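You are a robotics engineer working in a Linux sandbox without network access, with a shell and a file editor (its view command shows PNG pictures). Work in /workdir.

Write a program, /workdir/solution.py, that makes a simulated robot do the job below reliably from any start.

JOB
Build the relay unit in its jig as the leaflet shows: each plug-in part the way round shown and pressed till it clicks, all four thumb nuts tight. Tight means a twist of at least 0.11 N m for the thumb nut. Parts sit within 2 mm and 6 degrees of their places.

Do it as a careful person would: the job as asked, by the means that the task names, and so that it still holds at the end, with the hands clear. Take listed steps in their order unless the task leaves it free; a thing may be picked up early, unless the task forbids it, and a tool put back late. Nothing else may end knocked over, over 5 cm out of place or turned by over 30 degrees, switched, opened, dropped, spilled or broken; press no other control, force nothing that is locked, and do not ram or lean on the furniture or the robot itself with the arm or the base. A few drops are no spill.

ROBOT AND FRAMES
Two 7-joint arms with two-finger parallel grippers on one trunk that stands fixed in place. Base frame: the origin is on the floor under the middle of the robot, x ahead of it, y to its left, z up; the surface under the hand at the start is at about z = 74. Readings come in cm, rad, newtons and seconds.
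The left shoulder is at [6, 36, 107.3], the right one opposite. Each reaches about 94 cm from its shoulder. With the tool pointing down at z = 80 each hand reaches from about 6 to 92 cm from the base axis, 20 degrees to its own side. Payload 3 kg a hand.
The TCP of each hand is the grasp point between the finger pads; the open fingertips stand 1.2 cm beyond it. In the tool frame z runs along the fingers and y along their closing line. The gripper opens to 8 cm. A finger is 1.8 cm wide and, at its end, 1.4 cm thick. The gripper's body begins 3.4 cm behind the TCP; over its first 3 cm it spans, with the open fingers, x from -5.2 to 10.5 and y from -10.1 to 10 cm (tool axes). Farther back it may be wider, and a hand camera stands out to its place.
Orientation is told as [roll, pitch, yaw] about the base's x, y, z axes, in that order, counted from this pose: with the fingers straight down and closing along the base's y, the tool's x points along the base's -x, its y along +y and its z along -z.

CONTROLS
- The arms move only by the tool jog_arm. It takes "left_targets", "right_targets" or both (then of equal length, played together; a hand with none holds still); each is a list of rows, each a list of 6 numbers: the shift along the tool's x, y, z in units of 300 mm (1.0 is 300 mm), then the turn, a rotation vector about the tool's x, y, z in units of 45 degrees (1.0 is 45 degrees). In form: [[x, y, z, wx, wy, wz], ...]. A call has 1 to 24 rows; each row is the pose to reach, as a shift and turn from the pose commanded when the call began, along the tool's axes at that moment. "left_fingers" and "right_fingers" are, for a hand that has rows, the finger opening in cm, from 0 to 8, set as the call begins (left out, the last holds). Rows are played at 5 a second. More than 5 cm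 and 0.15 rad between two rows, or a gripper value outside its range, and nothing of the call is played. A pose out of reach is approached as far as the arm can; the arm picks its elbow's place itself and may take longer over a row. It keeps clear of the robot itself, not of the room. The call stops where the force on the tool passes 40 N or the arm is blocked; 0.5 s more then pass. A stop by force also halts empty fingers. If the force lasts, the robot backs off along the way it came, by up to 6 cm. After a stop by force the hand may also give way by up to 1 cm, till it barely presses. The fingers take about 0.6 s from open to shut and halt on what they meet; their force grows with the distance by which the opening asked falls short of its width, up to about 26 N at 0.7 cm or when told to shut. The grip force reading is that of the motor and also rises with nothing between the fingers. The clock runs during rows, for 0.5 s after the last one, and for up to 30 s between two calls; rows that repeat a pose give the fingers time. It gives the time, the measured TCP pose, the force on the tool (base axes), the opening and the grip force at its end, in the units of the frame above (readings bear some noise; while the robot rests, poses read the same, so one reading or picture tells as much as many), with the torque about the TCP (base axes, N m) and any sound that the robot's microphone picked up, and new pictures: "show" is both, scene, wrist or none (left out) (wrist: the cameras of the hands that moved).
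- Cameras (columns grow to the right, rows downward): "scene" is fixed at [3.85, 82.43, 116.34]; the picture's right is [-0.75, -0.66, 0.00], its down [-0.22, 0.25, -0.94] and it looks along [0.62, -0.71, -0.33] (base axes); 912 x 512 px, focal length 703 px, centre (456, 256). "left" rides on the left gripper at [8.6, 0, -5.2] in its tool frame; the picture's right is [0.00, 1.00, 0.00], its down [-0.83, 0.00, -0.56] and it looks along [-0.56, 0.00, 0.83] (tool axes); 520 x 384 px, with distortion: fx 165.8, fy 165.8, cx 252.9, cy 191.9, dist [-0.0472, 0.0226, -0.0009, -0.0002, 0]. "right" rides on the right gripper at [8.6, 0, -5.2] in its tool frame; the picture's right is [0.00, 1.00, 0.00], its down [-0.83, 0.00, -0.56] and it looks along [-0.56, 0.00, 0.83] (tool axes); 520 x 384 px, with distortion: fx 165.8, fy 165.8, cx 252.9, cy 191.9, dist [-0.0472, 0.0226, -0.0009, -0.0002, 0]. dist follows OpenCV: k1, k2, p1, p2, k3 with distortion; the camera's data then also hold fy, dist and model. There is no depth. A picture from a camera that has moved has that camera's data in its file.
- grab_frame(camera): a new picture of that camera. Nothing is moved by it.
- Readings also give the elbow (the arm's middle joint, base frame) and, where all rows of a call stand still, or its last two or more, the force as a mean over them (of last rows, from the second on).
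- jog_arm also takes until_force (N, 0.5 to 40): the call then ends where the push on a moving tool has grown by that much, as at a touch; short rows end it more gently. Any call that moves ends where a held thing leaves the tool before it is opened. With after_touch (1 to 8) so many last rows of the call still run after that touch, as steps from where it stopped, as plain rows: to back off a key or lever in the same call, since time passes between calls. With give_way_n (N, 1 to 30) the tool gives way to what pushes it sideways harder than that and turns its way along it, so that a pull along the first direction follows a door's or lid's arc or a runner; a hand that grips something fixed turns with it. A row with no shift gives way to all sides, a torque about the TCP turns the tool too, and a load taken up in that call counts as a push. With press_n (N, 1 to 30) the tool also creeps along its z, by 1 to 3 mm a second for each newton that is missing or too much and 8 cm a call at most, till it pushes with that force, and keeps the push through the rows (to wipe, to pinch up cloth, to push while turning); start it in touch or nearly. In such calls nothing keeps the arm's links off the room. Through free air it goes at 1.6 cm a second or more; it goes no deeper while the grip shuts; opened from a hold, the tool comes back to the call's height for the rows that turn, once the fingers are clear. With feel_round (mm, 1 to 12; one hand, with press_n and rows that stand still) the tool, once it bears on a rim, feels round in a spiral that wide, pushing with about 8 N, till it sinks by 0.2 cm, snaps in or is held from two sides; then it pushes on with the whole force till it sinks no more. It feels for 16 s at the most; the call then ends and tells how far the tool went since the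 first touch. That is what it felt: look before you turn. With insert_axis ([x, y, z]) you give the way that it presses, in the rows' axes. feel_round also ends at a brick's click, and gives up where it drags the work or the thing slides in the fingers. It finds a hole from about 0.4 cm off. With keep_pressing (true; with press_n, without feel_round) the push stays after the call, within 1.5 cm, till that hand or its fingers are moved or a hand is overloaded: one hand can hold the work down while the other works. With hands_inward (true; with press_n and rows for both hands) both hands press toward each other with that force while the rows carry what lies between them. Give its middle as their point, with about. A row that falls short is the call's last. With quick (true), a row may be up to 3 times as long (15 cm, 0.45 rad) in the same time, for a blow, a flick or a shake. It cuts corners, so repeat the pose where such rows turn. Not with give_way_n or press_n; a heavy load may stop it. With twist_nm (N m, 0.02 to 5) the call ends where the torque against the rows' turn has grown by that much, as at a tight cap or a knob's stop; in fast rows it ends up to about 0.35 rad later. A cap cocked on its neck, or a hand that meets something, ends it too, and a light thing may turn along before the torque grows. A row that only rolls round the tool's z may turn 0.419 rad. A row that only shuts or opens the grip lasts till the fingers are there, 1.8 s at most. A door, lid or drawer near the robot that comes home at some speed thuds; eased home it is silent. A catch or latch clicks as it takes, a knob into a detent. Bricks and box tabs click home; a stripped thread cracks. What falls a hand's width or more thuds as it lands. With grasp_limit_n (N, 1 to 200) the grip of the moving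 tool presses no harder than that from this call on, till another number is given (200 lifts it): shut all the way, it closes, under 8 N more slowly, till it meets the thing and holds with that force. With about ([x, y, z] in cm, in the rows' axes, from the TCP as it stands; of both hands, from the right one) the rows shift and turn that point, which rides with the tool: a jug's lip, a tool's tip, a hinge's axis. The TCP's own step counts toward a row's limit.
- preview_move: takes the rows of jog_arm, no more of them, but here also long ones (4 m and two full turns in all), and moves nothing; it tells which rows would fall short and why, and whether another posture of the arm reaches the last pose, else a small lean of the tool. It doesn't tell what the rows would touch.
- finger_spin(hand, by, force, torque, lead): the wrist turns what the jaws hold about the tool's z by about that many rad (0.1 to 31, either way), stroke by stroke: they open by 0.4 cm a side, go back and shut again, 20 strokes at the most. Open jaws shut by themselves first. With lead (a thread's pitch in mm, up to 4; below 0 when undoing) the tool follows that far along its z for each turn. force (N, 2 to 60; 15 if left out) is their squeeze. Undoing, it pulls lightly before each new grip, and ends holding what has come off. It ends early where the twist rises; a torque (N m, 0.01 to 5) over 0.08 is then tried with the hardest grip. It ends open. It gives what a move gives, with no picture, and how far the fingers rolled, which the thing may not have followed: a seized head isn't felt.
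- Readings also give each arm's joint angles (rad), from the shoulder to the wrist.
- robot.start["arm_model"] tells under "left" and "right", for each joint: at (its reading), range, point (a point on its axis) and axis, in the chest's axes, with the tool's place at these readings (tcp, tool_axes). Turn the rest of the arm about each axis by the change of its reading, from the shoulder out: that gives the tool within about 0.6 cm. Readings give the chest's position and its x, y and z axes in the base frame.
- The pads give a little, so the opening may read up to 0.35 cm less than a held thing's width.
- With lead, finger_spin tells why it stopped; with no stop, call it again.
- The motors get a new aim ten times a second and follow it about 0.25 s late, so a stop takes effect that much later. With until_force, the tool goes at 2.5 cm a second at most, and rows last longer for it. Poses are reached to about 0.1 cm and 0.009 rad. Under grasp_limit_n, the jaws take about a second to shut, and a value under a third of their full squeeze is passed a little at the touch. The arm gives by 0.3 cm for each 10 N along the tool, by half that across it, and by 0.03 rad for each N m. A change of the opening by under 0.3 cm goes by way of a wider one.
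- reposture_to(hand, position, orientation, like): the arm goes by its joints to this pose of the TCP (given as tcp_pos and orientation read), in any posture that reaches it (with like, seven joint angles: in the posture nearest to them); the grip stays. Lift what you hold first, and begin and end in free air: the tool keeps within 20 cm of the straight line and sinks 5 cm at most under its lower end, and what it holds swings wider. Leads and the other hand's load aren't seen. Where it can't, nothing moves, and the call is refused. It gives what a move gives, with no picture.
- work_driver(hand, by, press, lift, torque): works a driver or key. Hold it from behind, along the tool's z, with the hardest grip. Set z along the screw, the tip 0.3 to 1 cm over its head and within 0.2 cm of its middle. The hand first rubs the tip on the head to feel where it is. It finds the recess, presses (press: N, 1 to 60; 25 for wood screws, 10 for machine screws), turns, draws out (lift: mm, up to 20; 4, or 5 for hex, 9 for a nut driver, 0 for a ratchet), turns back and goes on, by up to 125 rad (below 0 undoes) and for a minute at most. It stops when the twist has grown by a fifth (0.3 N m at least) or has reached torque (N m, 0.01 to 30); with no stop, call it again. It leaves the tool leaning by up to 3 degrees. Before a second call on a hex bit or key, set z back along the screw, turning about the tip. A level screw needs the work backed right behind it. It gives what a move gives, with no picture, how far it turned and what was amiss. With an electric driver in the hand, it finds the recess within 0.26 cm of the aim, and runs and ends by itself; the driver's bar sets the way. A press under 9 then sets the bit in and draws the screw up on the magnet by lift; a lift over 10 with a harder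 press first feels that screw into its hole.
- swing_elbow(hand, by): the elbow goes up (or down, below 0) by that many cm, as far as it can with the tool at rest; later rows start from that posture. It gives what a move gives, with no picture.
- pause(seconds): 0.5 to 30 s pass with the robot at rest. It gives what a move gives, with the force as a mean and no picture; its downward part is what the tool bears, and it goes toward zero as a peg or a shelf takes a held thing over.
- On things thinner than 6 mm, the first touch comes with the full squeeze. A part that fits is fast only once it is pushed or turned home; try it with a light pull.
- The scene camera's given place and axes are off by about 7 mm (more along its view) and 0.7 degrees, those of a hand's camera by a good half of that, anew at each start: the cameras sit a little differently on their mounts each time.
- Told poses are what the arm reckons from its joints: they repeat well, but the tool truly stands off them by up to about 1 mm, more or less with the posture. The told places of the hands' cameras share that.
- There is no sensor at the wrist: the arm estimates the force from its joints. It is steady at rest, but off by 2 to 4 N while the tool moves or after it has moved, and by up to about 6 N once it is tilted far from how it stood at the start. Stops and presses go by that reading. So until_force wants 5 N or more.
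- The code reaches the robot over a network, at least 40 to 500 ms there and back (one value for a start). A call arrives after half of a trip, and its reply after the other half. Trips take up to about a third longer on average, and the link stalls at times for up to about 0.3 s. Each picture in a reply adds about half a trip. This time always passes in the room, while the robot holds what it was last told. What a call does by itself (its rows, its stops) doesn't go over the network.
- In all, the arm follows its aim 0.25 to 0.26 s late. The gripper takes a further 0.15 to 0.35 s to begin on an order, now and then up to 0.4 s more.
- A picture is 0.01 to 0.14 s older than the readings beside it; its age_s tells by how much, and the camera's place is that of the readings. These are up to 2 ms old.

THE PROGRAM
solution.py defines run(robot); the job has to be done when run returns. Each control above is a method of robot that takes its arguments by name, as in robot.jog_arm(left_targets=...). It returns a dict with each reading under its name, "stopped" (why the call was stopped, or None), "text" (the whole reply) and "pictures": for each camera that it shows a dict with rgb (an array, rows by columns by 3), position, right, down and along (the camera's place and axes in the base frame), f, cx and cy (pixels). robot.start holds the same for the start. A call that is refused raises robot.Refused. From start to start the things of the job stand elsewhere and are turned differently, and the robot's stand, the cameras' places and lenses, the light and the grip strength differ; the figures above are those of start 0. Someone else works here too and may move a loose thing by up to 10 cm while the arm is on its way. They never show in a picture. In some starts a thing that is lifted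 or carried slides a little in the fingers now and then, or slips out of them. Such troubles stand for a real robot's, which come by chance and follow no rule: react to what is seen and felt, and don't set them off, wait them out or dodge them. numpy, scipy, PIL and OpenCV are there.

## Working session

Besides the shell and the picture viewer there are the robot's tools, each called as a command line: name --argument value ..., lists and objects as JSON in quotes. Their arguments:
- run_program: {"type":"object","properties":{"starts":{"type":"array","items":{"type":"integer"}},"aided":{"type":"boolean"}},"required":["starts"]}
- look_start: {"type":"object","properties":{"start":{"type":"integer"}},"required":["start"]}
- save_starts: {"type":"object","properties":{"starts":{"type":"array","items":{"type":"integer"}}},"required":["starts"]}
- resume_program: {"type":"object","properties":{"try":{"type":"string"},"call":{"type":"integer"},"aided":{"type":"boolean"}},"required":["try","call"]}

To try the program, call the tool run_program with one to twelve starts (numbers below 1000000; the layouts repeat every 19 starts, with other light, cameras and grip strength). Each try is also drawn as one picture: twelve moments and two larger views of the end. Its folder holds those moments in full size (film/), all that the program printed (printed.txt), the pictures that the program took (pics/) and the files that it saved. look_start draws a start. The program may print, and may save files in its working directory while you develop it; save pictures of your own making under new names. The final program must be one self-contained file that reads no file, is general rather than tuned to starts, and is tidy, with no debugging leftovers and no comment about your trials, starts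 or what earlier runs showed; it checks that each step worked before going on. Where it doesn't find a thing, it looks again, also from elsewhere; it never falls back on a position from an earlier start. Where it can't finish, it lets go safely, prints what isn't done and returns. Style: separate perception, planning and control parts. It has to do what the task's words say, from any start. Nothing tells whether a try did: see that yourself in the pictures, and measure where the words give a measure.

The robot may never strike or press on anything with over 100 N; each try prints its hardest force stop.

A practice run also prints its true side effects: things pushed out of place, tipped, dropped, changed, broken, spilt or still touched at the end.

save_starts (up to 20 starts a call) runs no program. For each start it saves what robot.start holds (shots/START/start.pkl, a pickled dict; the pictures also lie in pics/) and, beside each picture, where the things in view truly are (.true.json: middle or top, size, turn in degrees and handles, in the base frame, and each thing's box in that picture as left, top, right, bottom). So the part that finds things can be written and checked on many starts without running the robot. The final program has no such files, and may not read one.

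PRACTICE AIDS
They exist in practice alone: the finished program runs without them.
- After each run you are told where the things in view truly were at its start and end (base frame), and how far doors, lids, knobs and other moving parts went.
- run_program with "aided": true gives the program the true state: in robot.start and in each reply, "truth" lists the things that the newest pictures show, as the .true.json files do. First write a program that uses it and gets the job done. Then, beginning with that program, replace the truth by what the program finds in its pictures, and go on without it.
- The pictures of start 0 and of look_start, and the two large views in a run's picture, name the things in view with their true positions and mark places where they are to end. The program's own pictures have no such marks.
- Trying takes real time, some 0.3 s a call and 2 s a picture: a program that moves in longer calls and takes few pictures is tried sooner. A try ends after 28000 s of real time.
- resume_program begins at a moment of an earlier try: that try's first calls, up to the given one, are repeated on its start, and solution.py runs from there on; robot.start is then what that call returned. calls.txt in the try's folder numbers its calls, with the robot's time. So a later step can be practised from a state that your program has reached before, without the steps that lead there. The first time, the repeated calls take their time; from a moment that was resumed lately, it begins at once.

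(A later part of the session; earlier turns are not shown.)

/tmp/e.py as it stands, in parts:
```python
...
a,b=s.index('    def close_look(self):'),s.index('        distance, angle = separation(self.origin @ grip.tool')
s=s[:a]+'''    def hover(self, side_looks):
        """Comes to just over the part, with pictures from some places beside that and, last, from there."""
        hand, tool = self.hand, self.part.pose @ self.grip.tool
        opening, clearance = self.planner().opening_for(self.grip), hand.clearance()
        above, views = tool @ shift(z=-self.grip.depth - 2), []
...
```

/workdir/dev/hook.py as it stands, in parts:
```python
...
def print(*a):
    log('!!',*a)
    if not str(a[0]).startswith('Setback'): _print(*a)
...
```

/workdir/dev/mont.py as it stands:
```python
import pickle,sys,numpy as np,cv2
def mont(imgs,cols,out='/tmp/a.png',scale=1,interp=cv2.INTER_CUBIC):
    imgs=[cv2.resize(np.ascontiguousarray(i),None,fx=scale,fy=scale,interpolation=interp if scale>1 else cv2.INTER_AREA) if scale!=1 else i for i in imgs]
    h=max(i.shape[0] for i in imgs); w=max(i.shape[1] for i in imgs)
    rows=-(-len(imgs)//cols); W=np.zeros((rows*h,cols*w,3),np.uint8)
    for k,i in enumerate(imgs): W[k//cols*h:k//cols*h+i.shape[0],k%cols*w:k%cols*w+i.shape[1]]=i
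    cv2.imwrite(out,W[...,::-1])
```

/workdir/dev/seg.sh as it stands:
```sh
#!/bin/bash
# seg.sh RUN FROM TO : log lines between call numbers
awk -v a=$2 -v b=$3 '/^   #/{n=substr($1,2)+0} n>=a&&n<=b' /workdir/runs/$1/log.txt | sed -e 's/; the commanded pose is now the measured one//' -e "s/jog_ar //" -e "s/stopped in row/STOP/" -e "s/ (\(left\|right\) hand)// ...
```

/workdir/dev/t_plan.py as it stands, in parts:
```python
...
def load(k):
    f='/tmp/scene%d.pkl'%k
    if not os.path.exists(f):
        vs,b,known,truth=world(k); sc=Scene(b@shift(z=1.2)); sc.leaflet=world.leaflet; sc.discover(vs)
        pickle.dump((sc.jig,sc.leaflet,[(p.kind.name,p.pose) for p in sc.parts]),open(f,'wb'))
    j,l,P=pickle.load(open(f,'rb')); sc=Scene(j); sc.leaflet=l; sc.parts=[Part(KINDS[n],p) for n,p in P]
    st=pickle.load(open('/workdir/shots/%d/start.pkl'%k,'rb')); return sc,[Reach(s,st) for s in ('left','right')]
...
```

```bash
cd /workdir && ls runs/017_start16 runs/017_start16/film; ls runs/017_start16/pics | wc -l; sed -n '540,640p' runs/017_start16/calls.txt | cut -c1-150
```

```text
runs/017_start16:
calls.txt
film
film.png
pics
printed.txt
solution.py

runs/017_start16/film:
00_0s.png
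01_54s.png
02_140s.png
03_202s.png
04_316s.png
05_494s.png
06_851s.png
07_1196s.png
08_1488s.png
09_1746s.png
10_2150s.png
11_2605s.png
544
540 1344.9 s jog_arm
541 1346.1 s jog_arm
542 1347.7 s jog_arm
543 1359.0 s preview_move
544 1361.0 s jog_arm
545 1361.1 s grab_frame
546 1361.3 s preview_move
547 1363.3 s jog_arm
548 1363.4 s grab_frame
549 1363.6 s preview_move
550 1366.0 s jog_arm
551 1366.1 s grab_frame
552 1366.2 s preview_move
553 1368.3 s jog_arm
554 1368.3 s grab_frame
555 1370.7 s jog_arm
556 1372.3 s jog_arm
557 1373.5 s jog_arm
558 1375.1 s jog_arm
559 1375.2 s preview_move
560 1378.2 s jog_arm
561 1378.3 s grab_frame
562 1379.6 s jog_arm
563 1382.7 s jog_arm
564 1384.2 s jog_arm
565 1385.8 s jog_arm
566 1400.1 s preview_move
567 1404.5 s jog_arm
568 1404.6 s grab_frame
569 1404.8 s preview_move
570 1406.8 s jog_arm
571 1406.9 s grab_frame
572 1407.1 s preview_move
573 1409.5 s jog_arm
574 1409.6 s grab_frame
575 1409.8 s preview_move
576 1411.8 s jog_arm
577 1411.9 s grab_frame
578 1414.0 s jog_arm
579 1415.6 s jog_arm
580 1416.8 s jog_arm
581 1418.4 s jog_arm
582 1418.6 s preview_move
583 1424.0 s jog_arm
584 1424.1 s grab_frame
585 1425.4 s jog_arm
586 1428.5 s jog_arm
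587 1429.7 s jog_arm
588 1431.3 s jog_arm
589 1443.3 s preview_move
590 1447.9 s jog_arm
591 1448.0 s grab_frame
592 1448.1 s preview_move
593 1450.2 s jog_arm
594 1450.2 s grab_frame
595 1450.4 s preview_move
596 1452.8 s jog_arm
597 1452.9 s grab_frame
598 1453.1 s preview_move
599 1455.1 s jog_arm
600 1455.2 s grab_frame
601 1457.3 s jog_arm
602 1458.9 s jog_arm
603 1460.1 s jog_arm
604 1461.7 s jog_arm
605 1461.8 s preview_move
606 1465.6 s jog_arm
607 1465.7 s grab_frame
608 1467.0 s jog_arm
609 1469.8 s jog_arm
610 1471.3 s jog_arm
611 1472.9 s jog_arm
612 1487.6 s preview_move
613 1489.6 s jog_arm
614 1489.7 s grab_frame
615 1489.9 s preview_move
616 1491.8 s jog_arm
617 1492.0 s grab_frame
618 1492.2 s preview_move
619 1494.6 s jog_arm
620 1494.7 s grab_frame
621 1494.8 s preview_move
622 1496.8 s jog_arm
623 1496.9 s grab_frame
624 1499.2 s jog_arm
625 1500.8 s jog_arm
626 1502.2 s jog_arm
627 1503.8 s jog_arm
628 1504.0 s preview_move
629 1507.0 s jog_arm
630 1507.0 s grab_frame
631 1508.3 s jog_arm
632 1511.1 s jog_arm
633 1512.3 s jog_arm
634 1513.9 s jog_arm
635 1526.5 s preview_move
636 1530.9 s jog_arm
637 1531.0 s grab_frame
638 1531.2 s preview_move
639 1533.2 s jog_arm
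640 1533.3 s grab_frame
```

View /workdir/runs/017_start16/film.png

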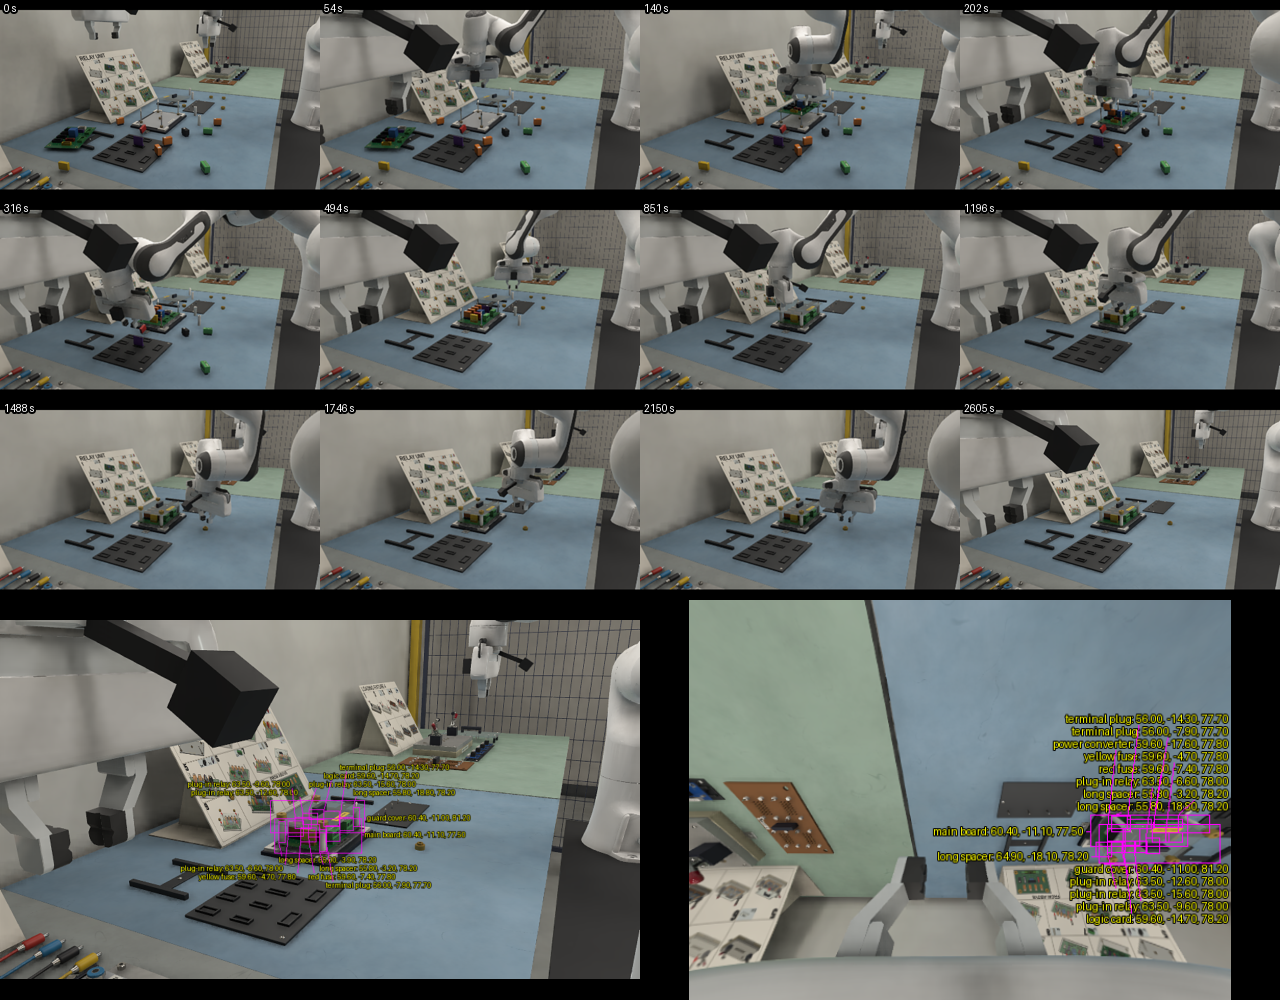

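```bash
cd /workdir && cat dev/lib.py; ls runs/017_start16/pics | grep png | sed -n '128,150p' | tr '\n' ' '; grep -c grab_frame <(sed -n '1,545p' runs/017_start16/calls.txt); sed -n '440,545p' runs/017_start16/calls.txt | awk '{printf "%s:%s:%s ",$1,$2,substr($4,1,4)}'
```

```text
import sys,glob,pickle,json,time,os
os.environ.setdefault('OPENBLAS_NUM_THREADS','1')
sys.path.insert(0,'/workdir/dev')
from mont import mont
for _f in sorted(glob.glob('/workdir/src/*.py')): exec(compile(open(_f).read(),_f,'exec'))
np.set_printoptions(precision=3,suppress=True,linewidth=170)
def overlay(view,items,zoom=4,pad=12,others=(),size=None):
    px=np.vstack([view.project(carry(p,s.corners)) for s,p in items])
    lo=np.clip(px.min(0)-pad,0,view.size-8).astype(int); hi=np.maximum(np.clip(px.max(0)+pad,0,view.size).astype(int),lo+8)
    if size: zoom=size/max(hi-lo)
    im=cv2.resize(view.raw[lo[1]:hi[1],lo[0]:hi[0]],None,fx=zoom,fy=zoom,interpolation=cv2.INTER_CUBIC)
    for s,p in items:
        e=visible_edges(view,s,p,others)
        if e is None: continue
        for q in e[1]:
            c=((q-lo+.5)*zoom-.5); cv2.circle(im,(int(c[0]*8),int(c[1]*8)),5,(255,0,255),-1,cv2.LINE_AA,3)
    return im[::-1,::-1].copy()
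def shape_fit(groups,make,par,free,mounts,iters=(4,3,2,1.5,1.5),fit_mount=False,vsd=(.05,.1),verbose=True,psd=[2,2,2,.3,.3,.3]):
    """groups: list of [views,pose]; joint fit of poses, per-view error, shape parameters, mounts"""
    par=dict(par); cams=sorted(mounts); V=[(g,v) for g in range(len(groups)) for v in groups[g][0]]
    dv=np.zeros((len(V),6)); n=6*len(groups)+6*len(cams)+6*len(V)+len(free); o1=6*len(groups); o2=o1+6*len(cams); o3=o2+6*len(V)
    for reach in iters:
        sh=make(par); alt=[make(dict(par,**{k:par[k]+1e-2})) for k in free]; J=[];O=[];W=[]
        for i,(g,v) in enumerate(V):
            key=getattr(v,'key',v.side)
            v.pose=v.told@mounts[key]@from_step(dv[i]); P=groups[g][1]
            m=match_edges(v,sh,P,reach)
            if m is None: continue
            j=np.zeros((len(m.points),n)); j[:,6*g:6*g+6]=leverage(m,P); c=cams.index(key)
            j[:,o1+6*c:o1+6*c+6]=j[:,o2+6*i:o2+6*i+6]=-leverage(m,v.pose)
            loc=carry(inverse(P),m.points); u=(loc-sh.centres[m.solids])/sh.halves[m.solids]
            for k,a in enumerate(alt): j[:,o3+k]=(((a.centres[m.solids]+u*a.halves[m.solids]-loc)/1e-2)*(m.slopes@P[:3,:3])).sum(1)
            J.append(j);O.append(m.offsets);W.append(m.weights)
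        J=np.vstack(J);O=np.concatenate(O);W=np.concatenate(W)
        sd=np.r_[list(psd)*len(groups),([.4]*3+[.01]*3 if fit_mount else [1e-6]*6)*len(cams),([vsd[0]]*3+[np.radians(vsd[1])]*3)*len(V),[.3]*len(free)]
        pull=np.zeros(n); pull[o2:o3]=-dv.ravel()
        st,inf=robust_solve(J,O,W,np.diag(sd**-2.),pull,.5*reach)
        for g in range(len(groups)): groups[g][1]=groups[g][1]@from_step(st[6*g:6*g+6])
        for c,k in enumerate(cams): mounts[k]=mounts[k]@from_step(st[o1+6*c:o1+6*c+6])
        dv+=st[o2:o3].reshape(-1,6)
        for k,f in enumerate(free): par[f]+=st[o3+k]
    e=np.sqrt(np.diag(np.linalg.inv(inf)))
    if verbose: print('res %.3f'%(1.48*np.median(abs(O-J@st)[W>.2])),' '.join('%s=%.3f(%.0f)'%(f,par[f],1000*e[o3+k]) for k,f in enumerate(free)))
    return par,dv
def survey(k):
    return pickle.load(open(sorted(glob.glob('/workdir/runs/01[0-2]_start%d/shots.pkl'%k))[-1],'rb'))
LAYOUTS=sorted(int(p.split('start')[1].split('/')[0]) for p in glob.glob('/workdir/runs/01[0-2]_start*/shots.pkl'))
def survey_views(k,cal=True):
    d=survey(k); out=[]; jigs={}; furn=[(s,d['bench']@p) for s,p in FURNITURE[1:]]+[(JIG,d['bench']@shift(z=1.2))]
    C=pickle.load(open('/tmp/cal.pkl','rb')) if cal else None
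    for side in ('left','right'):
        ss=[s for s in d['shots'] if s['cam']==side]
        off=np.mean([s['position']-(s['T']@HAND_CAMERA)[:3,3] for s in ss],0)
        for s in ss:
            v=View(s,side,s['w'],off,C[k,side][0] if cal else np.eye(4)); v.name=s['name']; v.gains=mat_gains(v,d['bench'],furn); out.append(v)
        if cal: jigs[side]=C[k,side][1]
    truth={}
    for s in d['shots']:
        for t in s['truth']: truth[t['name'],round(t['centre'][0]),round(t['centre'][1])]=t
    return out,(jigs if cal else d['bench']),list(truth.values())
NAMES={'relay':'plug-in relay','spacer':'long spacer'}
def world(k):
    vs,jigs,truth=survey_views(k); jig=jigs['left']; jig=shift(*jig[:2,3],75.2)@turn(Z,heading(jig[:,0])); b=jig@shift(z=-1.2)
    for v in vs: v.pose=v.told=jig@inverse(jigs[v.side])@v.pose
    L=find_leaflet([vs[i] for i in (0,6,13)],b,[]); world.leaflet=L
    return vs,b,[(s,b@p) for s,p in FURNITURE]+[(JIG,jig)]+[(s,L@p) for s,p in LEAFLET_BULK],truth
def crop(v,c,r,size=200):
    q=v.project(c); n=r*v.focal[0]/((c-v.eye)@v.pose[:3,2]); g=np.stack(np.meshgrid(*[np.linspace(n,-n,size)]*2),-1)+q
    return np.clip(cv2.remap(v.raw,np.float32(g),None,cv2.INTER_CUBIC)*v.gains,0,255).astype(np.uint8)
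KINDS={k.name:k for k in BUILD_ORDER}
def rview(run,i):
    d,s,truth=pickle.load(open('/workdir/runs/%s/v/%03d.pkl'%(run,i),'rb')); v=View.__new__(View); v.__dict__.update(d); v.truth=truth; sc=None
    if s: sc=Scene(s[0]); sc.leaflet=s[1]; sc.parts=[Part(KINDS[n],p,q) for n,p,q in s[2]]
    v.scene=sc; return v
321_right.png 323_right.png 331_right.png 335_right.png 342_right.png 344_right.png 350_right.png 354_right.png 357_right.png 365_right.png 367_right.png 374_right.png 377_right.png 380_right.png 387_right.png 389_right.png 396_right.png 399_right.png 402_right.png 409_right.png 411_right.png 418_right.png 421_right.png 120
440:878.3:jog_ 441:878.4:grab 442:880.0:jog_ 443:881.9:jog_ 444:944.5:fing 445:1005.9:fing 446:1041.5:fing 447:1042.7:jog_ 448:1044.3:jog_ 449:1044.4:grab 450:1046.8:prev 451:1051.7:jog_ 452:1051.8:grab 453:1052.0:prev 454:1054.0:jog_ 455:1054.0:grab 456:1055.6:jog_ 457:1057.4:jog_ 458:1058.6:jog_ 459:1060.2:jog_ 460:1060.5:prev 461:1066.0:jog_ 462:1067.0:jog_ 463:1067.1:grab 464:1068.9:jog_ 465:1069.0:grab 466:1070.5:jog_ 467:1072.8:jog_ 468:1135.7:fing 469:1196.2:fing 470:1232.2:fing 471:1233.4:jog_ 472:1235.0:jog_ 473:1235.1:grab 474:1236.2:prev 475:1241.4:jog_ 476:1241.5:grab 477:1241.7:prev 478:1243.7:jog_ 479:1243.8:grab 480:1245.3:jog_ 481:1246.9:jog_ 482:1248.1:jog_ 483:1249.7:jog_ 484:1250.5:jog_ 485:1250.7:prev 486:1253.2:jog_ 487:1253.3:grab 488:1253.5:prev 489:1257.1:jog_ 490:1257.2:grab 491:1257.5:prev 492:1261.0:jog_ 493:1261.2:grab 494:1268.6:prev 495:1272.4:jog_ 496:1272.5:grab 497:1272.7:prev 498:1274.7:jog_ 499:1274.8:grab 500:1275.0:prev 501:1277.4:jog_ 502:1277.5:grab 503:1277.7:prev 504:1279.7:jog_ 505:1279.8:grab 506:1282.0:jog_ 507:1283.5:jog_ 508:1284.7:jog_ 509:1286.3:jog_ 510:1286.5:prev 511:1290.3:jog_ 512:1290.4:grab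 513:1291.7:jog_ 514:1294.9:jog_ 515:1296.3:jog_ 516:1297.9:jog_ 517:1311.2:prev 518:1316.2:jog_ 519:1316.5:prev 520:1322.0:jog_ 521:1324.0:jog_ 522:1324.1:grab 523:1324.3:prev 524:1326.3:jog_ 525:1326.4:grab 526:1326.6:prev 527:1329.0:jog_ 528:1329.1:grab 529:1329.2:prev 530:1331.2:jog_ 531:1331.3:grab 532:1333.5:jog_ 533:1335.2:jog_ 534:1336.5:jog_ 535:1338.1:jog_ 536:1338.2:prev 537:1340.4:jog_ 538:1340.5:grab 539:1341.8:jog_ 540:1344.9:jog_ 541:1346.1:jog_ 542:1347.7:jog_ 543:1359.0:prev 544:1361.0:jog_ 545:1361.1:grab 
```

```bash
cd /workdir && cat dev/mont.py && python3 - <<'E'
import cv2,numpy as np,sys
sys.path.insert(0,'dev')
from mont import mont
ims=[]
for n in (479,505,512,531,538,554,561,577,584,600,607,623):
    im=cv2.imread('runs/017_start16/pics/%03d_right.png'%n)[:,:,::-1]
    im=im[110:260,180:330]
    im=cv2.resize(im,None,fx=2,fy=2,interpolation=cv2.INTER_CUBIC)[::-1,::-1].copy()
    cv2.putText(im,str(n),(4,16),0,.6,(255,255,0),2); ims.append(im)
cv2.imwrite('/tmp/a.png',np.vstack([np.hstack(ims[k:k+4]) for k in (0,4,8)])[:,:,::-1])
E
```

```text
import pickle,sys,numpy as np,cv2
def mont(imgs,cols,out='/tmp/a.png',scale=1,interp=cv2.INTER_CUBIC):
    imgs=[cv2.resize(np.ascontiguousarray(i),None,fx=scale,fy=scale,interpolation=interp if scale>1 else cv2.INTER_AREA) if scale!=1 else i for i in imgs]
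    h=max(i.shape[0] for i in imgs); w=max(i.shape[1] for i in imgs)
    rows=-(-len(imgs)//cols); W=np.zeros((rows*h,cols*w,3),np.uint8)
    for k,i in enumerate(imgs): W[k//cols*h:k//cols*h+i.shape[0],k%cols*w:k%cols*w+i.shape[1]]=i
    cv2.imwrite(out,W[...,::-1])[ WARN:0@0.036] global loadsave.cpp:275 findDecoder imread_('runs/017_start16/pics/479_right.png'): can't open/read file: check file path/integrity
Traceback (most recent call last):
  File "<stdin>", line 6, in <module>
TypeError: 'NoneType' object is not subscriptable
```

View /tmp/a.png

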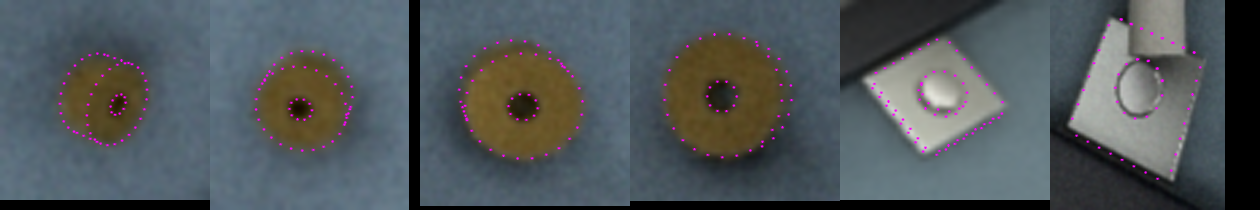

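```bash
cd /workdir && python3 - <<'E'
import cv2,numpy as np,sys,glob
sys.path.insert(0,'dev')
calls=[int(l.split()[0]) for l in open('runs/017_start16/calls.txt') if 'grab_frame' in l]
fs=sorted([f for f in glob.glob('runs/017_start16/pics/*.png') if '/000' not in f],key=lambda f:int(f.split('/')[-1].split('_')[0]))
print(len(calls),len(fs)); F=dict(zip(calls,fs))
ims=[]
for n in (479,505,512,531,538,554,561,577,584,600,607,623):
    im=cv2.imread(F[n])[:,:,::-1]
    im=im[130:280,180:330]
    im=cv2.resize(im,None,fx=2,fy=2,interpolation=cv2.INTER_CUBIC)[::-1,::-1].copy()
    cv2.putText(im,str(n),(4,16),0,.6,(255,255,0),2); ims.append(im)
cv2.imwrite('/tmp/a.png',np.vstack([np.hstack(ims[k:k+4]) for k in (0,4,8)])[:,:,::-1])
E
```

```text
269 269
```

View /tmp/a.png

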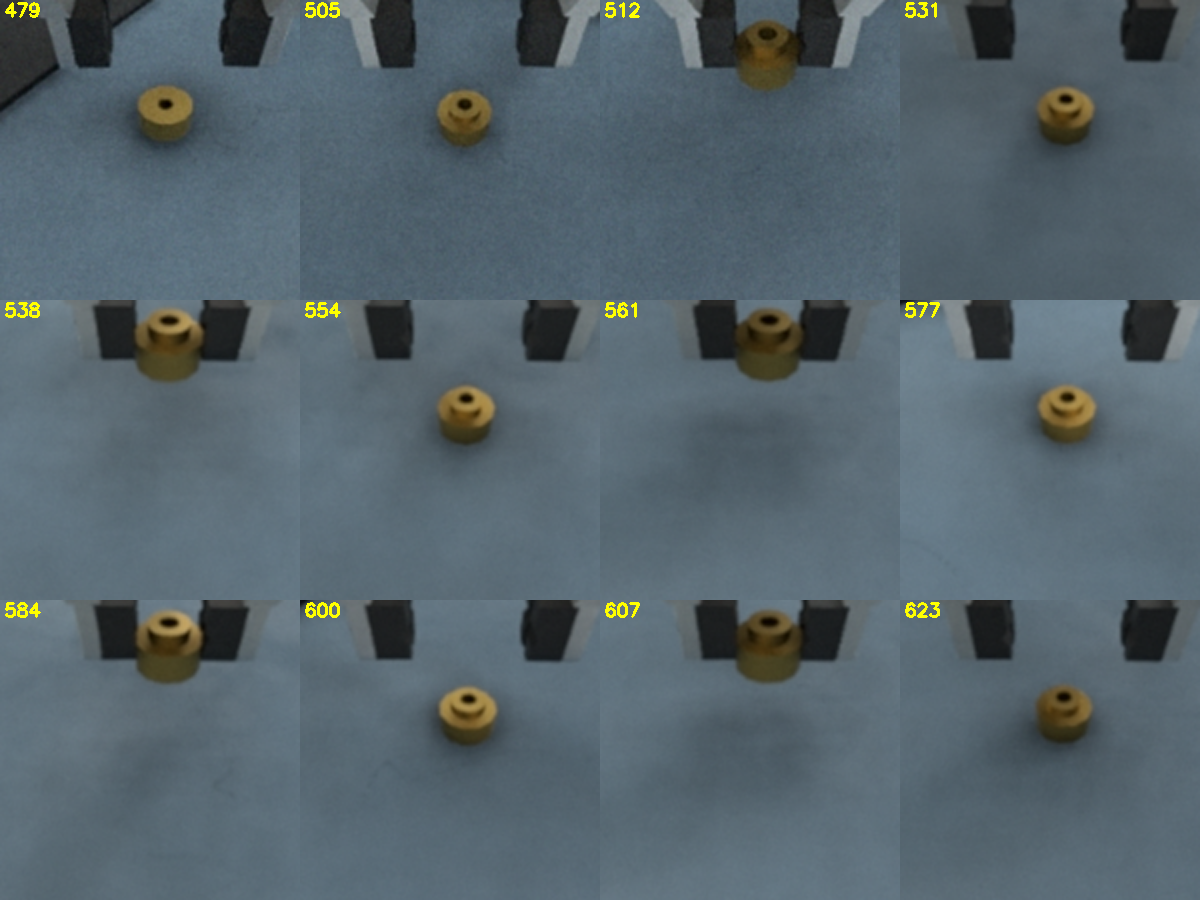

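```bash
cd /workdir && grep -h "preview" runs/016_start*/log.txt | sed -E 's/.*preview //; s/[0-9.]+/N/g; s/\[.*//' | sort | uniq -c | sort -rn | head -12; grep -h "reach" runs/016_start*/log.txt | grep -v "preview\|^!!" | cut -c1-330 | head -5; cat dev/map.py; python3 dev/brief.py 016_start6 | tail -32
```

```text
    146 (row N: the arm would meet the other arm; short by N cm and N rad; no clear posture reaches the last po 
     78 (row N: the arm would meet the other arm; short by N cm and N rad; another posture of the arm reaches t 
     52 (row N: the arm would meet the other arm; short by N cm and N rad; another posture of the arm reaches the 
     21 (row N: the arm would meet the other arm; short by N cm and N rad; another posture of the arm reaches th 
     20 (row N: the arm would meet the other arm; short by N cm and N rad; no clear posture reaches the last pos 
     12 (row N: the arm would meet the other arm; short by N cm and N rad; another posture of the arm reaches the  
     12 (row N: joint N, N at its end (N is at the shoulder); short by N cm and N rad; another posture of the ar 
     10 (row N: the arm would meet the robot's body; short by N cm and N rad; another posture of the arm reache 
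     10 (row N: joint N at its end (N is at the shoulder); short by N cm and N rad; no clear posture reaches th 
     10 (row N: joint N at its end (N is at the shoulder); short by N cm and N rad; another posture of the arm  
      9 (row N: joint N, N at its end (N is at the shoulder); short by N cm and N rad; another posture of the arm  
      8 (row N: the arm would meet the robot's body; short by N cm and N rad; no clear posture reaches the last 
   #773 t1325 swing_ l 0 {'by': 20} [30.31, 0.51, 79.12] F [1.2, -1.9, -1.6] Mz -0.02 w 3.27 36.8    left hand out of reach, approached as far as the arm can: row 1
   #330 t546 swing_ r 0 {'by': 20} [32.73, -8.19, 79.15] F [-0.6, 1.5, -0.9] Mz -0.18 w 2.82 30.9    right hand out of reach, approached as far as the arm can: row 1
   #354 t550 swing_ r 0 {'by': 20} [37.36, -24.09, 79.12] F [1.5, -2.0, -2.4] Mz 0.06 w 2.85 22.1    right hand out of reach, approached as far as the arm can: row 1
   #610 t892 swing_ l 0 {'by': 20} [38.31, -15.42, 79.26] F [-1.9, 0.4, 0.7] Mz 0.15 w 2.66 22.1    left hand out of reach, approached as far as the arm can: row 1
   #923 t1589 jog_ar l 16  [41.77, 30.86, 101.85] F [1.3, 1.3, 0.6] Mz 0.21 w 3.77 0.1    left hand out of reach, approached as far as the arm can: row 1 (row 1: joint 5, 6 at its end (1 is at the shoulder); short by 2.2 cm and 0.122 rad)
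import sys; sys.path.insert(0,'/workdir/dev')
from t_plan import *
COL=dict(orange=(240,130,40),red=(220,40,40),yellow=(230,210,40),brass=(190,160,70),green=(40,160,70),purple=(130,70,200),blue=(40,80,220),black=(20,20,20),dark=(70,70,70),white=(255,255,255),grey=(160,160,160),motley=(200,170,170),any=(170,200,210))
def draw_map(things,label='',s=4.6):
    im=np.full((int(82*s),int(130*s),3),(120,140,160),np.uint8); S=[]
    for sh,p in things:
        for so in sh.solids: P=carry(p,so.skeleton); S.append((P[:,2].max(),P,so.colour))
    for z,P,c in sorted(S,key=lambda e:e[0]):
        h=cv2.convexHull(np.int32(np.c_[65-P[:,1],105-P[:,0]]*s*8)); cv2.fillConvexPoly(im,h,COL.get(c,(0,0,0)),cv2.LINE_AA,3)
    for y in (36,-36): cv2.circle(im,(int((65-y)*s),int(99*s)),int(79.4*s),(255,255,0),1)
    cv2.putText(im,label,(5,25),0,.8,(0,0,0),2); return im
if __name__=='__main__':
    mont([draw_map(load(int(k))[0].things()[2:],k) for k in sys.argv[1:]],3)
#430 D89 l:card(44.2,2.0,74.4)L90>L90 d0.6 w3.4 0/0 v92q.64L90
#468 l:card(30.2,-5.4,74.4)L90>L4 d0.4 w3.2 30/56 v97q.53L90 !otherwise than it seemed.
#480 r:card(30.4,-5.8,74.4)L90>L90 d0.6 w3.4 0/0 v101q.66L90
#507 l:card(34.5,15.6,74.4)L90>L90 d0.6 w3.4 0/0 v106q.77L90 !otherwise than it seemed.
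#523 l:card(34.4,15.4,74.4)L90>L4 d0.4 w3.2 30/56 v110q.61L87 !finds no free way.
#554 r:card(47.4,-0.9,75.7)L4>seat d1.2 w0.7 4/0 v115q.76L90 !otherwise than it seemed.
#571 l:card(47.8,-1.7,74.4)L90>L90 d0.6 w3.3 0/0 v119q.88L90 !otherwise than it seemed.
#586 r:card(48.2,-2.0,74.4)L90>L4 d0.4 w3.2 51/35 v123q.92L90
#631 l:plug(59.9,19.6,75.7)L0>seat d0.6 w3.1 0/0 v132q.97L0 DROP !!! Setback: test drop.
#651 D134 r:plug(39.2,-11.8,75.2)L0>L0 d1.5 w3.1 0/0 v137q.95L0
#680 l:plug(44.3,-1.0,75.3)L0>L0 d1.5 w3.1 0/0 18s v140q.96L0
#699 l:plug(44.3,-1.0,75.2)L0>L0 d1.5 w3.1 0/0 v143q.96L0
#716 l:plug(44.3,-1.0,75.2)L0>L0 d1.5 w1.4 0/0 18s v146q.91L0
#733 l:plug(44.3,-1.0,75.2)L0>L0 d1.5 w3.1 0/0 19s v149q.94L0
#750 l:plug(44.2,-1.0,75.2)L0>L0 d1.5 w3.1 0/0 v152q.95L0
#767 l:plug(44.2,-1.0,75.2)L0>L0 d1.5 w3.1 0/0 v155q.97L0
#784 l:plug(44.3,-1.0,75.2)L0>L0 d1.5 w3.1 0/0 v158q.95L0
#801 l:plug(44.3,-1.0,75.2)L0>L0 d1.5 w3.1 0/0 v161q.95L0
#818 l:plug(44.3,-0.9,75.2)L0>L0 d1.5 w1.4 0/0 v164q.91L0
#835 l:plug(44.4,-1.0,75.2)L0>L0 d1.5 w3.1 0/0 v167q.98L0
#852 l:plug(44.3,-1.0,75.3)L0>L0 d1.5 w3.1 0/0 v170q.96L0
#869 l:plug(44.3,-1.0,75.2)L0>L0 d1.5 w3.1 0/0 v173q.97L0
#886 l:plug(44.3,-1.0,75.2)L0>L0 d1.5 w3.1 0/0 v176q.98L0
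#903 l:plug(44.3,-1.1,75.2)L0>L0 d1.5 w1.4 0/0 v179q.91L0
#920 l:plug(44.3,-1.0,75.2)L1>L0 d1.5 w1.4 1/0 17s v182q.93L0
#937 l:plug(44.3,-0.9,75.2)L0>L0 d1.5 w1.4 0/0 v185q.95L0
#954 l:plug(44.3,-1.0,75.3)L0>L0 d1.5 w3.1 0/0 v188q.96L0
#971 l:plug(44.3,-1.0,75.3)L0>L0 d1.5 w3.1 0/0 v191q.95L0
#988 l:plug(44.3,-1.0,75.2)L0>L0 d1.5 w3.1 0/0 v194q.95L0
#1005 l:plug(44.2,-1.1,75.3)L0>L0 d1.5 w3.1 0/0 v197q.97L0
#1022 l:plug(44.3,-1.0,75.2)L0>L0 d1.5 w3.1 0/0 v200q.94L0
#1039 l:plug(44.2,-1.0,75.2)L0>L0 d1.5 w3.1 0/0 v203q.92L0 !4 x thumb nut.
```

```bash
cd /workdir && for r in 016_start6 016_start2 016_start16 016_start7 016_start10 016_start18; do echo $r $(grep "preview" runs/$r/log.txt | grep "other arm" | awk '{print $1}' | tr -d '#' | awk 'NR==1{a=$1;p=$1;next} $1>p+3{printf "%s-%s ",a,p;a=$1} {p=$1} END{print a"-"p}'); done; bash dev/seg.sh 016_start6 523 556 | cut -c1-260
```

```text
016_start6 -
016_start2 205-206 212-215 396-479 521-548 577-580 585-588 592-595 599-608 613-616 620-623
016_start16 259-305 493-576
016_start7 -
016_start10 -
016_start18 -
 #525 t862 l 24 {left_fingers: 4.6} [36.04 14.65 84.34] F [0.1 0.2 -0.8] Mz 0.1 w 4.58 0.0 
 #526 t867 l 24 {left_fingers: 4.6} [37.76 13.51 84.31] F [-0.7 0.1 0.3] Mz 0.04 w 4.58 0.1 
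 #527 t869 l 8 {left_fingers: 4.6} [38.1 13.32 84.29] F [-1.0 -0.2 -0.7] Mz 0.23 w 4.58 0.0 
 #530 t871 l 7 {left_fingers: 4.6} [32.15 9.76 82.29] F [-1.1 -0.7 1.4] Mz 0.07 w 4.58 0.2 
 #533 t874 l 7 {left_fingers: 4.6} [28.17 12.05 84.29] F [1.6 0.5 0.4] Mz 0.06 w 4.58 0.0 
 #536 t876 l 8 {left_fingers: 4.6} [32.88 16.29 77.82] F [0.7 -0.4 0.0] Mz 0.21 w 4.58 0.1 
 confirm v [110 111 112 113] q0.61 s0.61 [ 0.1 0.06 0.01 0.24 -2.9 0.38] [34.37 15.37 74.43] lean 87 mark 0.00
 #538 t879 l 2 {left_fingers: 4.6} [33.53 15.85 76.59] F [-0.4 0.6 0.4] Mz -0.06 w 4.58 0.1 
 #539 t881 l 4 {until_force: 8} [33.93 15.61 75.75] F [-0.7 0.7 -0.7] Mz 0.07 w 4.58 0.0 
 #540 t882 l 1 {left_fingers: 0.0} [33.93 15.61 75.75] F [0.0 0.1 -1.1] Mz 0.13 w 3.28 36.5 
 #541 t884 l 5 [33.94 15.62 79.17] F [-1.1 -0.3 -0.5] Mz 0.09 w 3.28 35.4 
 #542 t886 swing_ l 0 {by: 20} [33.94 15.62 79.17] F [-1.3 -0.2 -0.7] Mz 0.06 w 3.28 36.0 left hand out of reach approached as far as the arm can: row 1
 #543 t888 l 1 {left_fingers: 0.0} [33.94 15.62 79.17] F [-1.3 -0.3 -0.5] Mz 0.11 w 3.28 36.1 
 #544 t890 l 5 [33.97 15.59 82.66] F [-0.2 -1.5 -0.4] Mz 0.04 w 3.28 36.8 
 #545 t892 swing_ l 0 {by: 20} [33.97 15.59 82.65] F [-0.5 -1.3 -0.6] Mz 0.08 w 3.28 36.2 left hand out of reach approached as far as the arm can: row 1
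 #546 t893 l 1 {left_fingers: 0.0} [33.97 15.59 82.65] F [-0.8 -1.7 -0.7] Mz 0.13 w 3.28 35.8 
 #548 t898 l 24 [44.89 1.35 82.67] F [-1.1 0.4 0.2] Mz 0.07 w 3.28 36.0 
 #549 t901 l 8 [46.4 -0.43 78.91] F [0.1 -0.4 -0.1] Mz 0.12 w 3.28 35.7 
 inhand v114 s0.50 [ 0.01 0. 0. 0.02 -0.19 -0.02] origin moved [ 0. 0. -0.]
 #551 t902 l 3 [46.29 -0.35 77.04] F [-1.3 1.1 0.0] Mz 0.17 w 3.28 36.1 
 #552 t904 l 6 {until_force: 5} [46.35 -0.35 76.37] F [-1.0 -1.4 -0.4] Mz 0.38 w 3.28 36.1 
 #553 t905 l 1 {left_fingers: 3.73} [46.35 -0.35 76.37] F [-1.0 -1.2 -0.7] Mz 0.31 w 3.69 0.2 
 #554 t906 l 5 [44.7 0.58 77.71] F [-1.7 0.5 -0.1] Mz 0.14 w 3.69 0.1 
!! Setback: the left hand finds no free way.
== logic card after call 554 t 906 real 843
 PLAN right logic card [47.4 -0.95 75.68] lean 4 -> (3.6 -0.8) cost 2.6 depth 1.20 w 0.72 tilts [4 0] 1s
 #556 t915 l 24 [40.94 33.14 101.99] F [0.4 -0.6 0.4] Mz 0.13 w 3.69 0.0 
```

View /workdir/runs/016_start16/film.png

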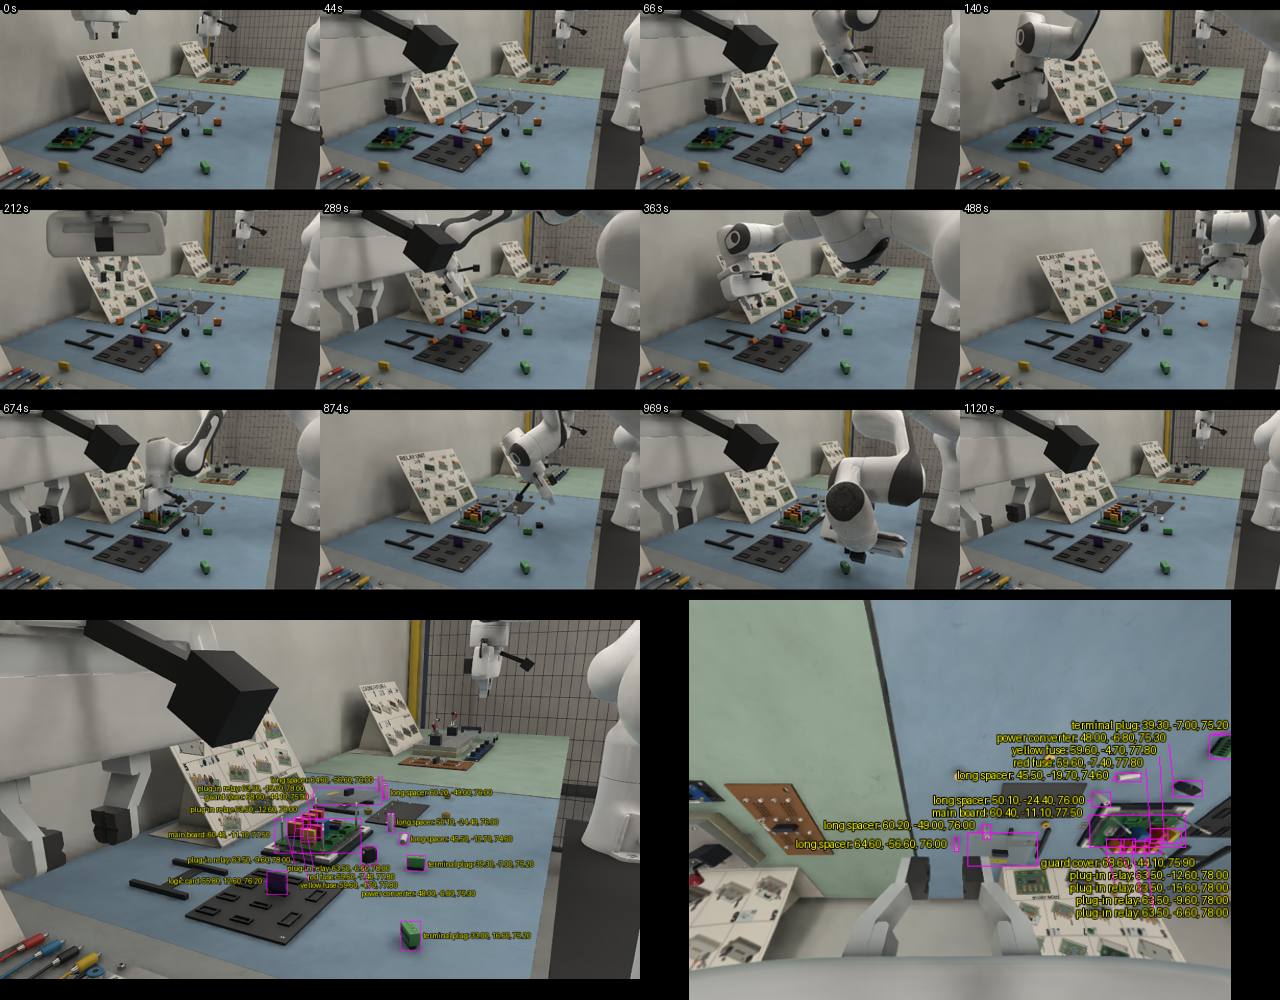

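```bash
cd /workdir && grep -n "#39[0-9] \|#40[0-2] " runs/016_start2/log.txt | cut -c1-250; echo; grep -n "#20[0-9] " runs/016_start2/log.txt | cut -c1-250; python3 dev/brief.py 016_start2 150 640; python3 - <<'E'
import pickle,glob
d=pickle.load(open(sorted(glob.glob('/workdir/shots/*/start.pkl'))[0],'rb'))
import numpy as np
np.set_printoptions(precision=2,suppress=True,linewidth=200)
for s in ('left','right'):
  for k,v in d['arm_model'][s].items(): print(s,k,np.array(v).round(2).tolist())
E
```

```text
292:   #390 preview (row 9: the arm would meet the robot's body; short by 2.0 cm and 0.0 rad; another posture of the arm reaches t [-1.545, 0.677, 1.316, 2.806, -2.478, 0.321, 1.52]
293:   #392 t839 jog_ar r 8 {'right_fingers': 2.64} [35.73, -21.57, 89.39] F [-0.5, -0.4, -0.5] Mz 0.13 w 2.64 0.1   
294:   #394 t841 jog_ar r 6  [35.75, -21.69, 95.08] F [-1.5, 1.3, -1.5] Mz -0.03 w 2.64 0.1    right hand out of reach, approached as far as the arm can: row 3 (row 3: joint 1, 3, 4 at its end (1 is at the shoulder); short by 1.8 cm and 0.0 rad)
295:   #395 t847 repost r 0 {'position': [38.04895774359103, -58.012072059541424, 101.98870189166001], 'orientation': [0.0, 0.0, 0.0], 'like': [-0.5, -0.3, 0.0, 2.5, 0.0, 0.9, -0.5]} [38.01, -58.0, 101.99] F [-0.2, -0.4, -0.2] Mz 0.23 w 2.64 0.0   
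299:   #396 preview (row 18: the arm would meet the other arm; short by 4.0 cm and 0.14 rad; another posture of the arm reaches th [-0.637, -0.424, 0.037, 2.648, 0.014, 0.92, -0.616]
300:   #397 preview (row 18: the arm would meet the other arm; short by 3.0 cm and 0.087 rad; another posture of the arm reaches t [-0.637, -0.424, 0.037, 2.648, 0.014, 0.92, -0.616]
301:   #398 preview (row 17: the arm would meet the other arm; short by 1.2 cm and 0.035 rad; another posture of the arm reaches t [-0.637, -0.424, 0.037, 2.648, 0.014, 0.92, -0.616]
302:   #399 preview (row 18: the arm would meet the other arm; short by 4.0 cm and 0.14 rad; another posture of the arm reaches th [-0.637, -0.424, 0.037, 2.648, 0.014, 0.92, -0.616]
303:   #400 preview (row 18: the arm would meet the other arm; short by 2.4 cm and 0.087 rad; no clear posture reaches the last po [-0.637, -0.424, 0.037, 2.648, 0.014, 0.92, -0.616]
304:   #401 preview (row 18: the arm would meet the other arm; short by 2.6 cm and 0.087 rad; no clear posture reaches the last po [-0.637, -0.424, 0.037, 2.648, 0.014, 0.92, -0.616]
305:   #402 preview (row 18: the arm would meet the other arm; short by 0.9 cm and 0.035 rad; no clear posture reaches the last po [-0.637, -0.424, 0.037, 2.648, 0.014, 0.92, -0.616]

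154:   #202 t421 jog_ar r 24  [38.16, -58.06, 102.01] F [-1.5, 2.1, -0.2] Mz 0.06 w 7.99 0.0   
155:   #203 t426 repost r 0 {'position': [38.04895774359103, -58.012072059541424, 101.98870189166001], 'orientation': [0.0, 0.0, 0.0], 'like': [-0.5, -0.3, 0.0, 2.5, 0.0, 0.9, -0.5]} [38.0, -58.05, 102.01] F [-1.7, 1.0, 0.5] Mz 0.05 w 7.99 0.0   
156:   #204 preview (row 18: the arm would meet the robot's body; short by 4.9 cm and 0.192 rad; no clear posture reaches the last [-0.981, -0.454, 0.374, 2.644, 0.197, 0.937, -0.763]
157:   #205 preview (row 18: the arm would meet the other arm; short by 2.3 cm and 0.105 rad; no clear posture reaches the last po [-0.981, -0.454, 0.374, 2.644, 0.197, 0.937, -0.763]
158:   #206 preview (row 18: the arm would meet the other arm; short by 3.4 cm and 0.175 rad; no clear posture reaches the last po [-0.981, -0.454, 0.374, 2.644, 0.197, 0.937, -0.763]
159:   #207 preview (row 18: the arm would meet the robot's body; short by 4.2 cm and 0.175 rad; no clear posture reaches the last [-0.981, -0.454, 0.374, 2.644, 0.197, 0.937, -0.763]
160:   #209 t433 jog_ar l 24 {'left_fingers': 4.25} [25.61, -5.53, 102.08] F [-2.1, -1.1, -1.1] Mz 0.14 w 4.29 0.1   
#144 l:relay(81.3,15.0,75.4)L0>seat d1.5 w1.2 0/0 v33q.01L0 !thing left the tool
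#157 D35 l:relay(72.9,0.8,74.6)L90>L4 d0.6 w2.9 48/38 29s v38q.68L90 !thing left the tool
#188 D42 l:relay(29.5,-19.1,74.6)L95>L4 d0.8 w2.9 53/38 38s v45q.81L90 DROP !!! Setback: test drop.
#232 D47 r:relay(31.9,-5.2,75.5)L180>L90 d1.5 w1.2 54/36 32s v50q0.53L0 !longer where it was.
#257 D54 r:relay(31.9,-5.1,75.5)L180>L90 d1.2 w1.2 33/57 23s !near the robot's body)
#289 r:relay(31.9,-5.1,75.5)L180>L90 d1.2 w1.2 33/57 19s v60q.87L175 !otherwise than it seemed.
#302 l:relay(31.8,-5.2,75.5)L175>L90 d1.5 w1.2 53/33 21s v64q.73L180 !otherwise than it seemed.
#319 r:relay(31.9,-5.1,75.5)L180>L90 d1.5 w1.2 54/36 28s v68q0.53L0 !longer where it was.
#335 D72 r:relay(31.9,-5.1,75.5)L180>L90 d1.2 w1.2 33/57 26s !short: out of reach.
#355 r:relay(31.9,-5.1,75.5)L180>L90 d1.2 w1.2 33/57 32s v77q.82L180
#380 r:relay(36.9,-20.8,75.4)L90>L0 d1.5 w1.2 33/57 33s !finds no free way.
#395 l:relay(36.9,-20.8,75.4)L90>L0 d1.5 w1.2 54/36 44s !finds no free way.
#423 r:relay(36.9,-20.8,75.4)L90>L0 d1.5 w1.2 33/57 39s !finds no free way.
#423 l:relay(36.9,-20.8,75.4)L90>L0 d1.5 w1.2 54/36 27s !finds no free way.
#451 r:relay(36.9,-20.8,75.4)L90>L0 d1.5 w1.2 33/57 22s !finds no free way.
#451 l:relay(36.9,-20.8,75.4)L90>L0 d1.5 w1.2 54/36 39s !finds no free way.
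#479 r:relay(70.8,-7.9,75.5)L180>L180 d1.5 w1.2 0/0 37s v85q.79L180
#503 r:relay(29.3,-5.0,75.4)L180>L90 d1.2 w1.2 33/57 v90q.82L180 !otherwise than it seemed.
#516 l:relay(29.2,-5.2,75.5)L180>L90 d1.5 w1.2 54/36 !finds no free way.
#548 r:relay(29.2,-5.2,75.5)L180>L90 d1.5 w1.2 54/36 v94q.65L180
#572 r:relay(34.1,-8.8,75.4)L90>L0 d1.5 w1.2 30/60 !finds no free way.
#576 r:relay(34.1,-8.8,75.4)L90>L0 d1.5 w1.2 54/36 !finds no free way.
#576 r:relay(34.1,-8.8,75.4)L90>L4 d1.2 w1.2 51/35 20s !finds no free way.
#576 l:relay(34.1,-8.8,75.4)L90>L0 d1.2 w1.2 51/39 21s v99q.88L90 !otherwise than it seemed.
#598 r:relay(34.0,-8.8,75.4)L90>L0 d1.5 w1.2 30/60 !finds no free way.
#604 r:relay(34.0,-8.8,75.4)L90>L4 d1.2 w1.2 51/35 20s !finds no free way.
left at [0.07, -0.43, 0.07, 2.68, 0.04, 0.9, 0.12]
left range [[-2.86, 2.86], [-1.73, 1.73], [-2.86, 2.86], [0.1, 3.04], [-2.86, 2.86], [-0.58, 3.12], [-3.65, 2.08]]
left point [[6.0, 36.0, 0.0], [6.0, 36.0, 0.0], [-7.18, 36.99, 28.7], [0.23, 35.86, 32.14], [35.08, 31.57, 14.55], [35.08, 31.57, 14.55], [43.8, 30.57, 3.84]]
left axis [[0.0, 0.0, -1.0], [0.07, 1.0, 0.0], [0.42, -0.03, -0.91], [0.14, 0.99, 0.03], [-0.78, 0.09, 0.63], [0.11, 0.99, -0.0], [0.0, 0.0, 1.0]]Traceback (most recent call last):
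  File "<stdin>", line 6, in <module>
numpy._core._exceptions._UFuncOutputCastingError: Cannot cast ufunc 'multiply' output from dtype('float64') to dtype('bool') with casting rule 'same_kind'
```

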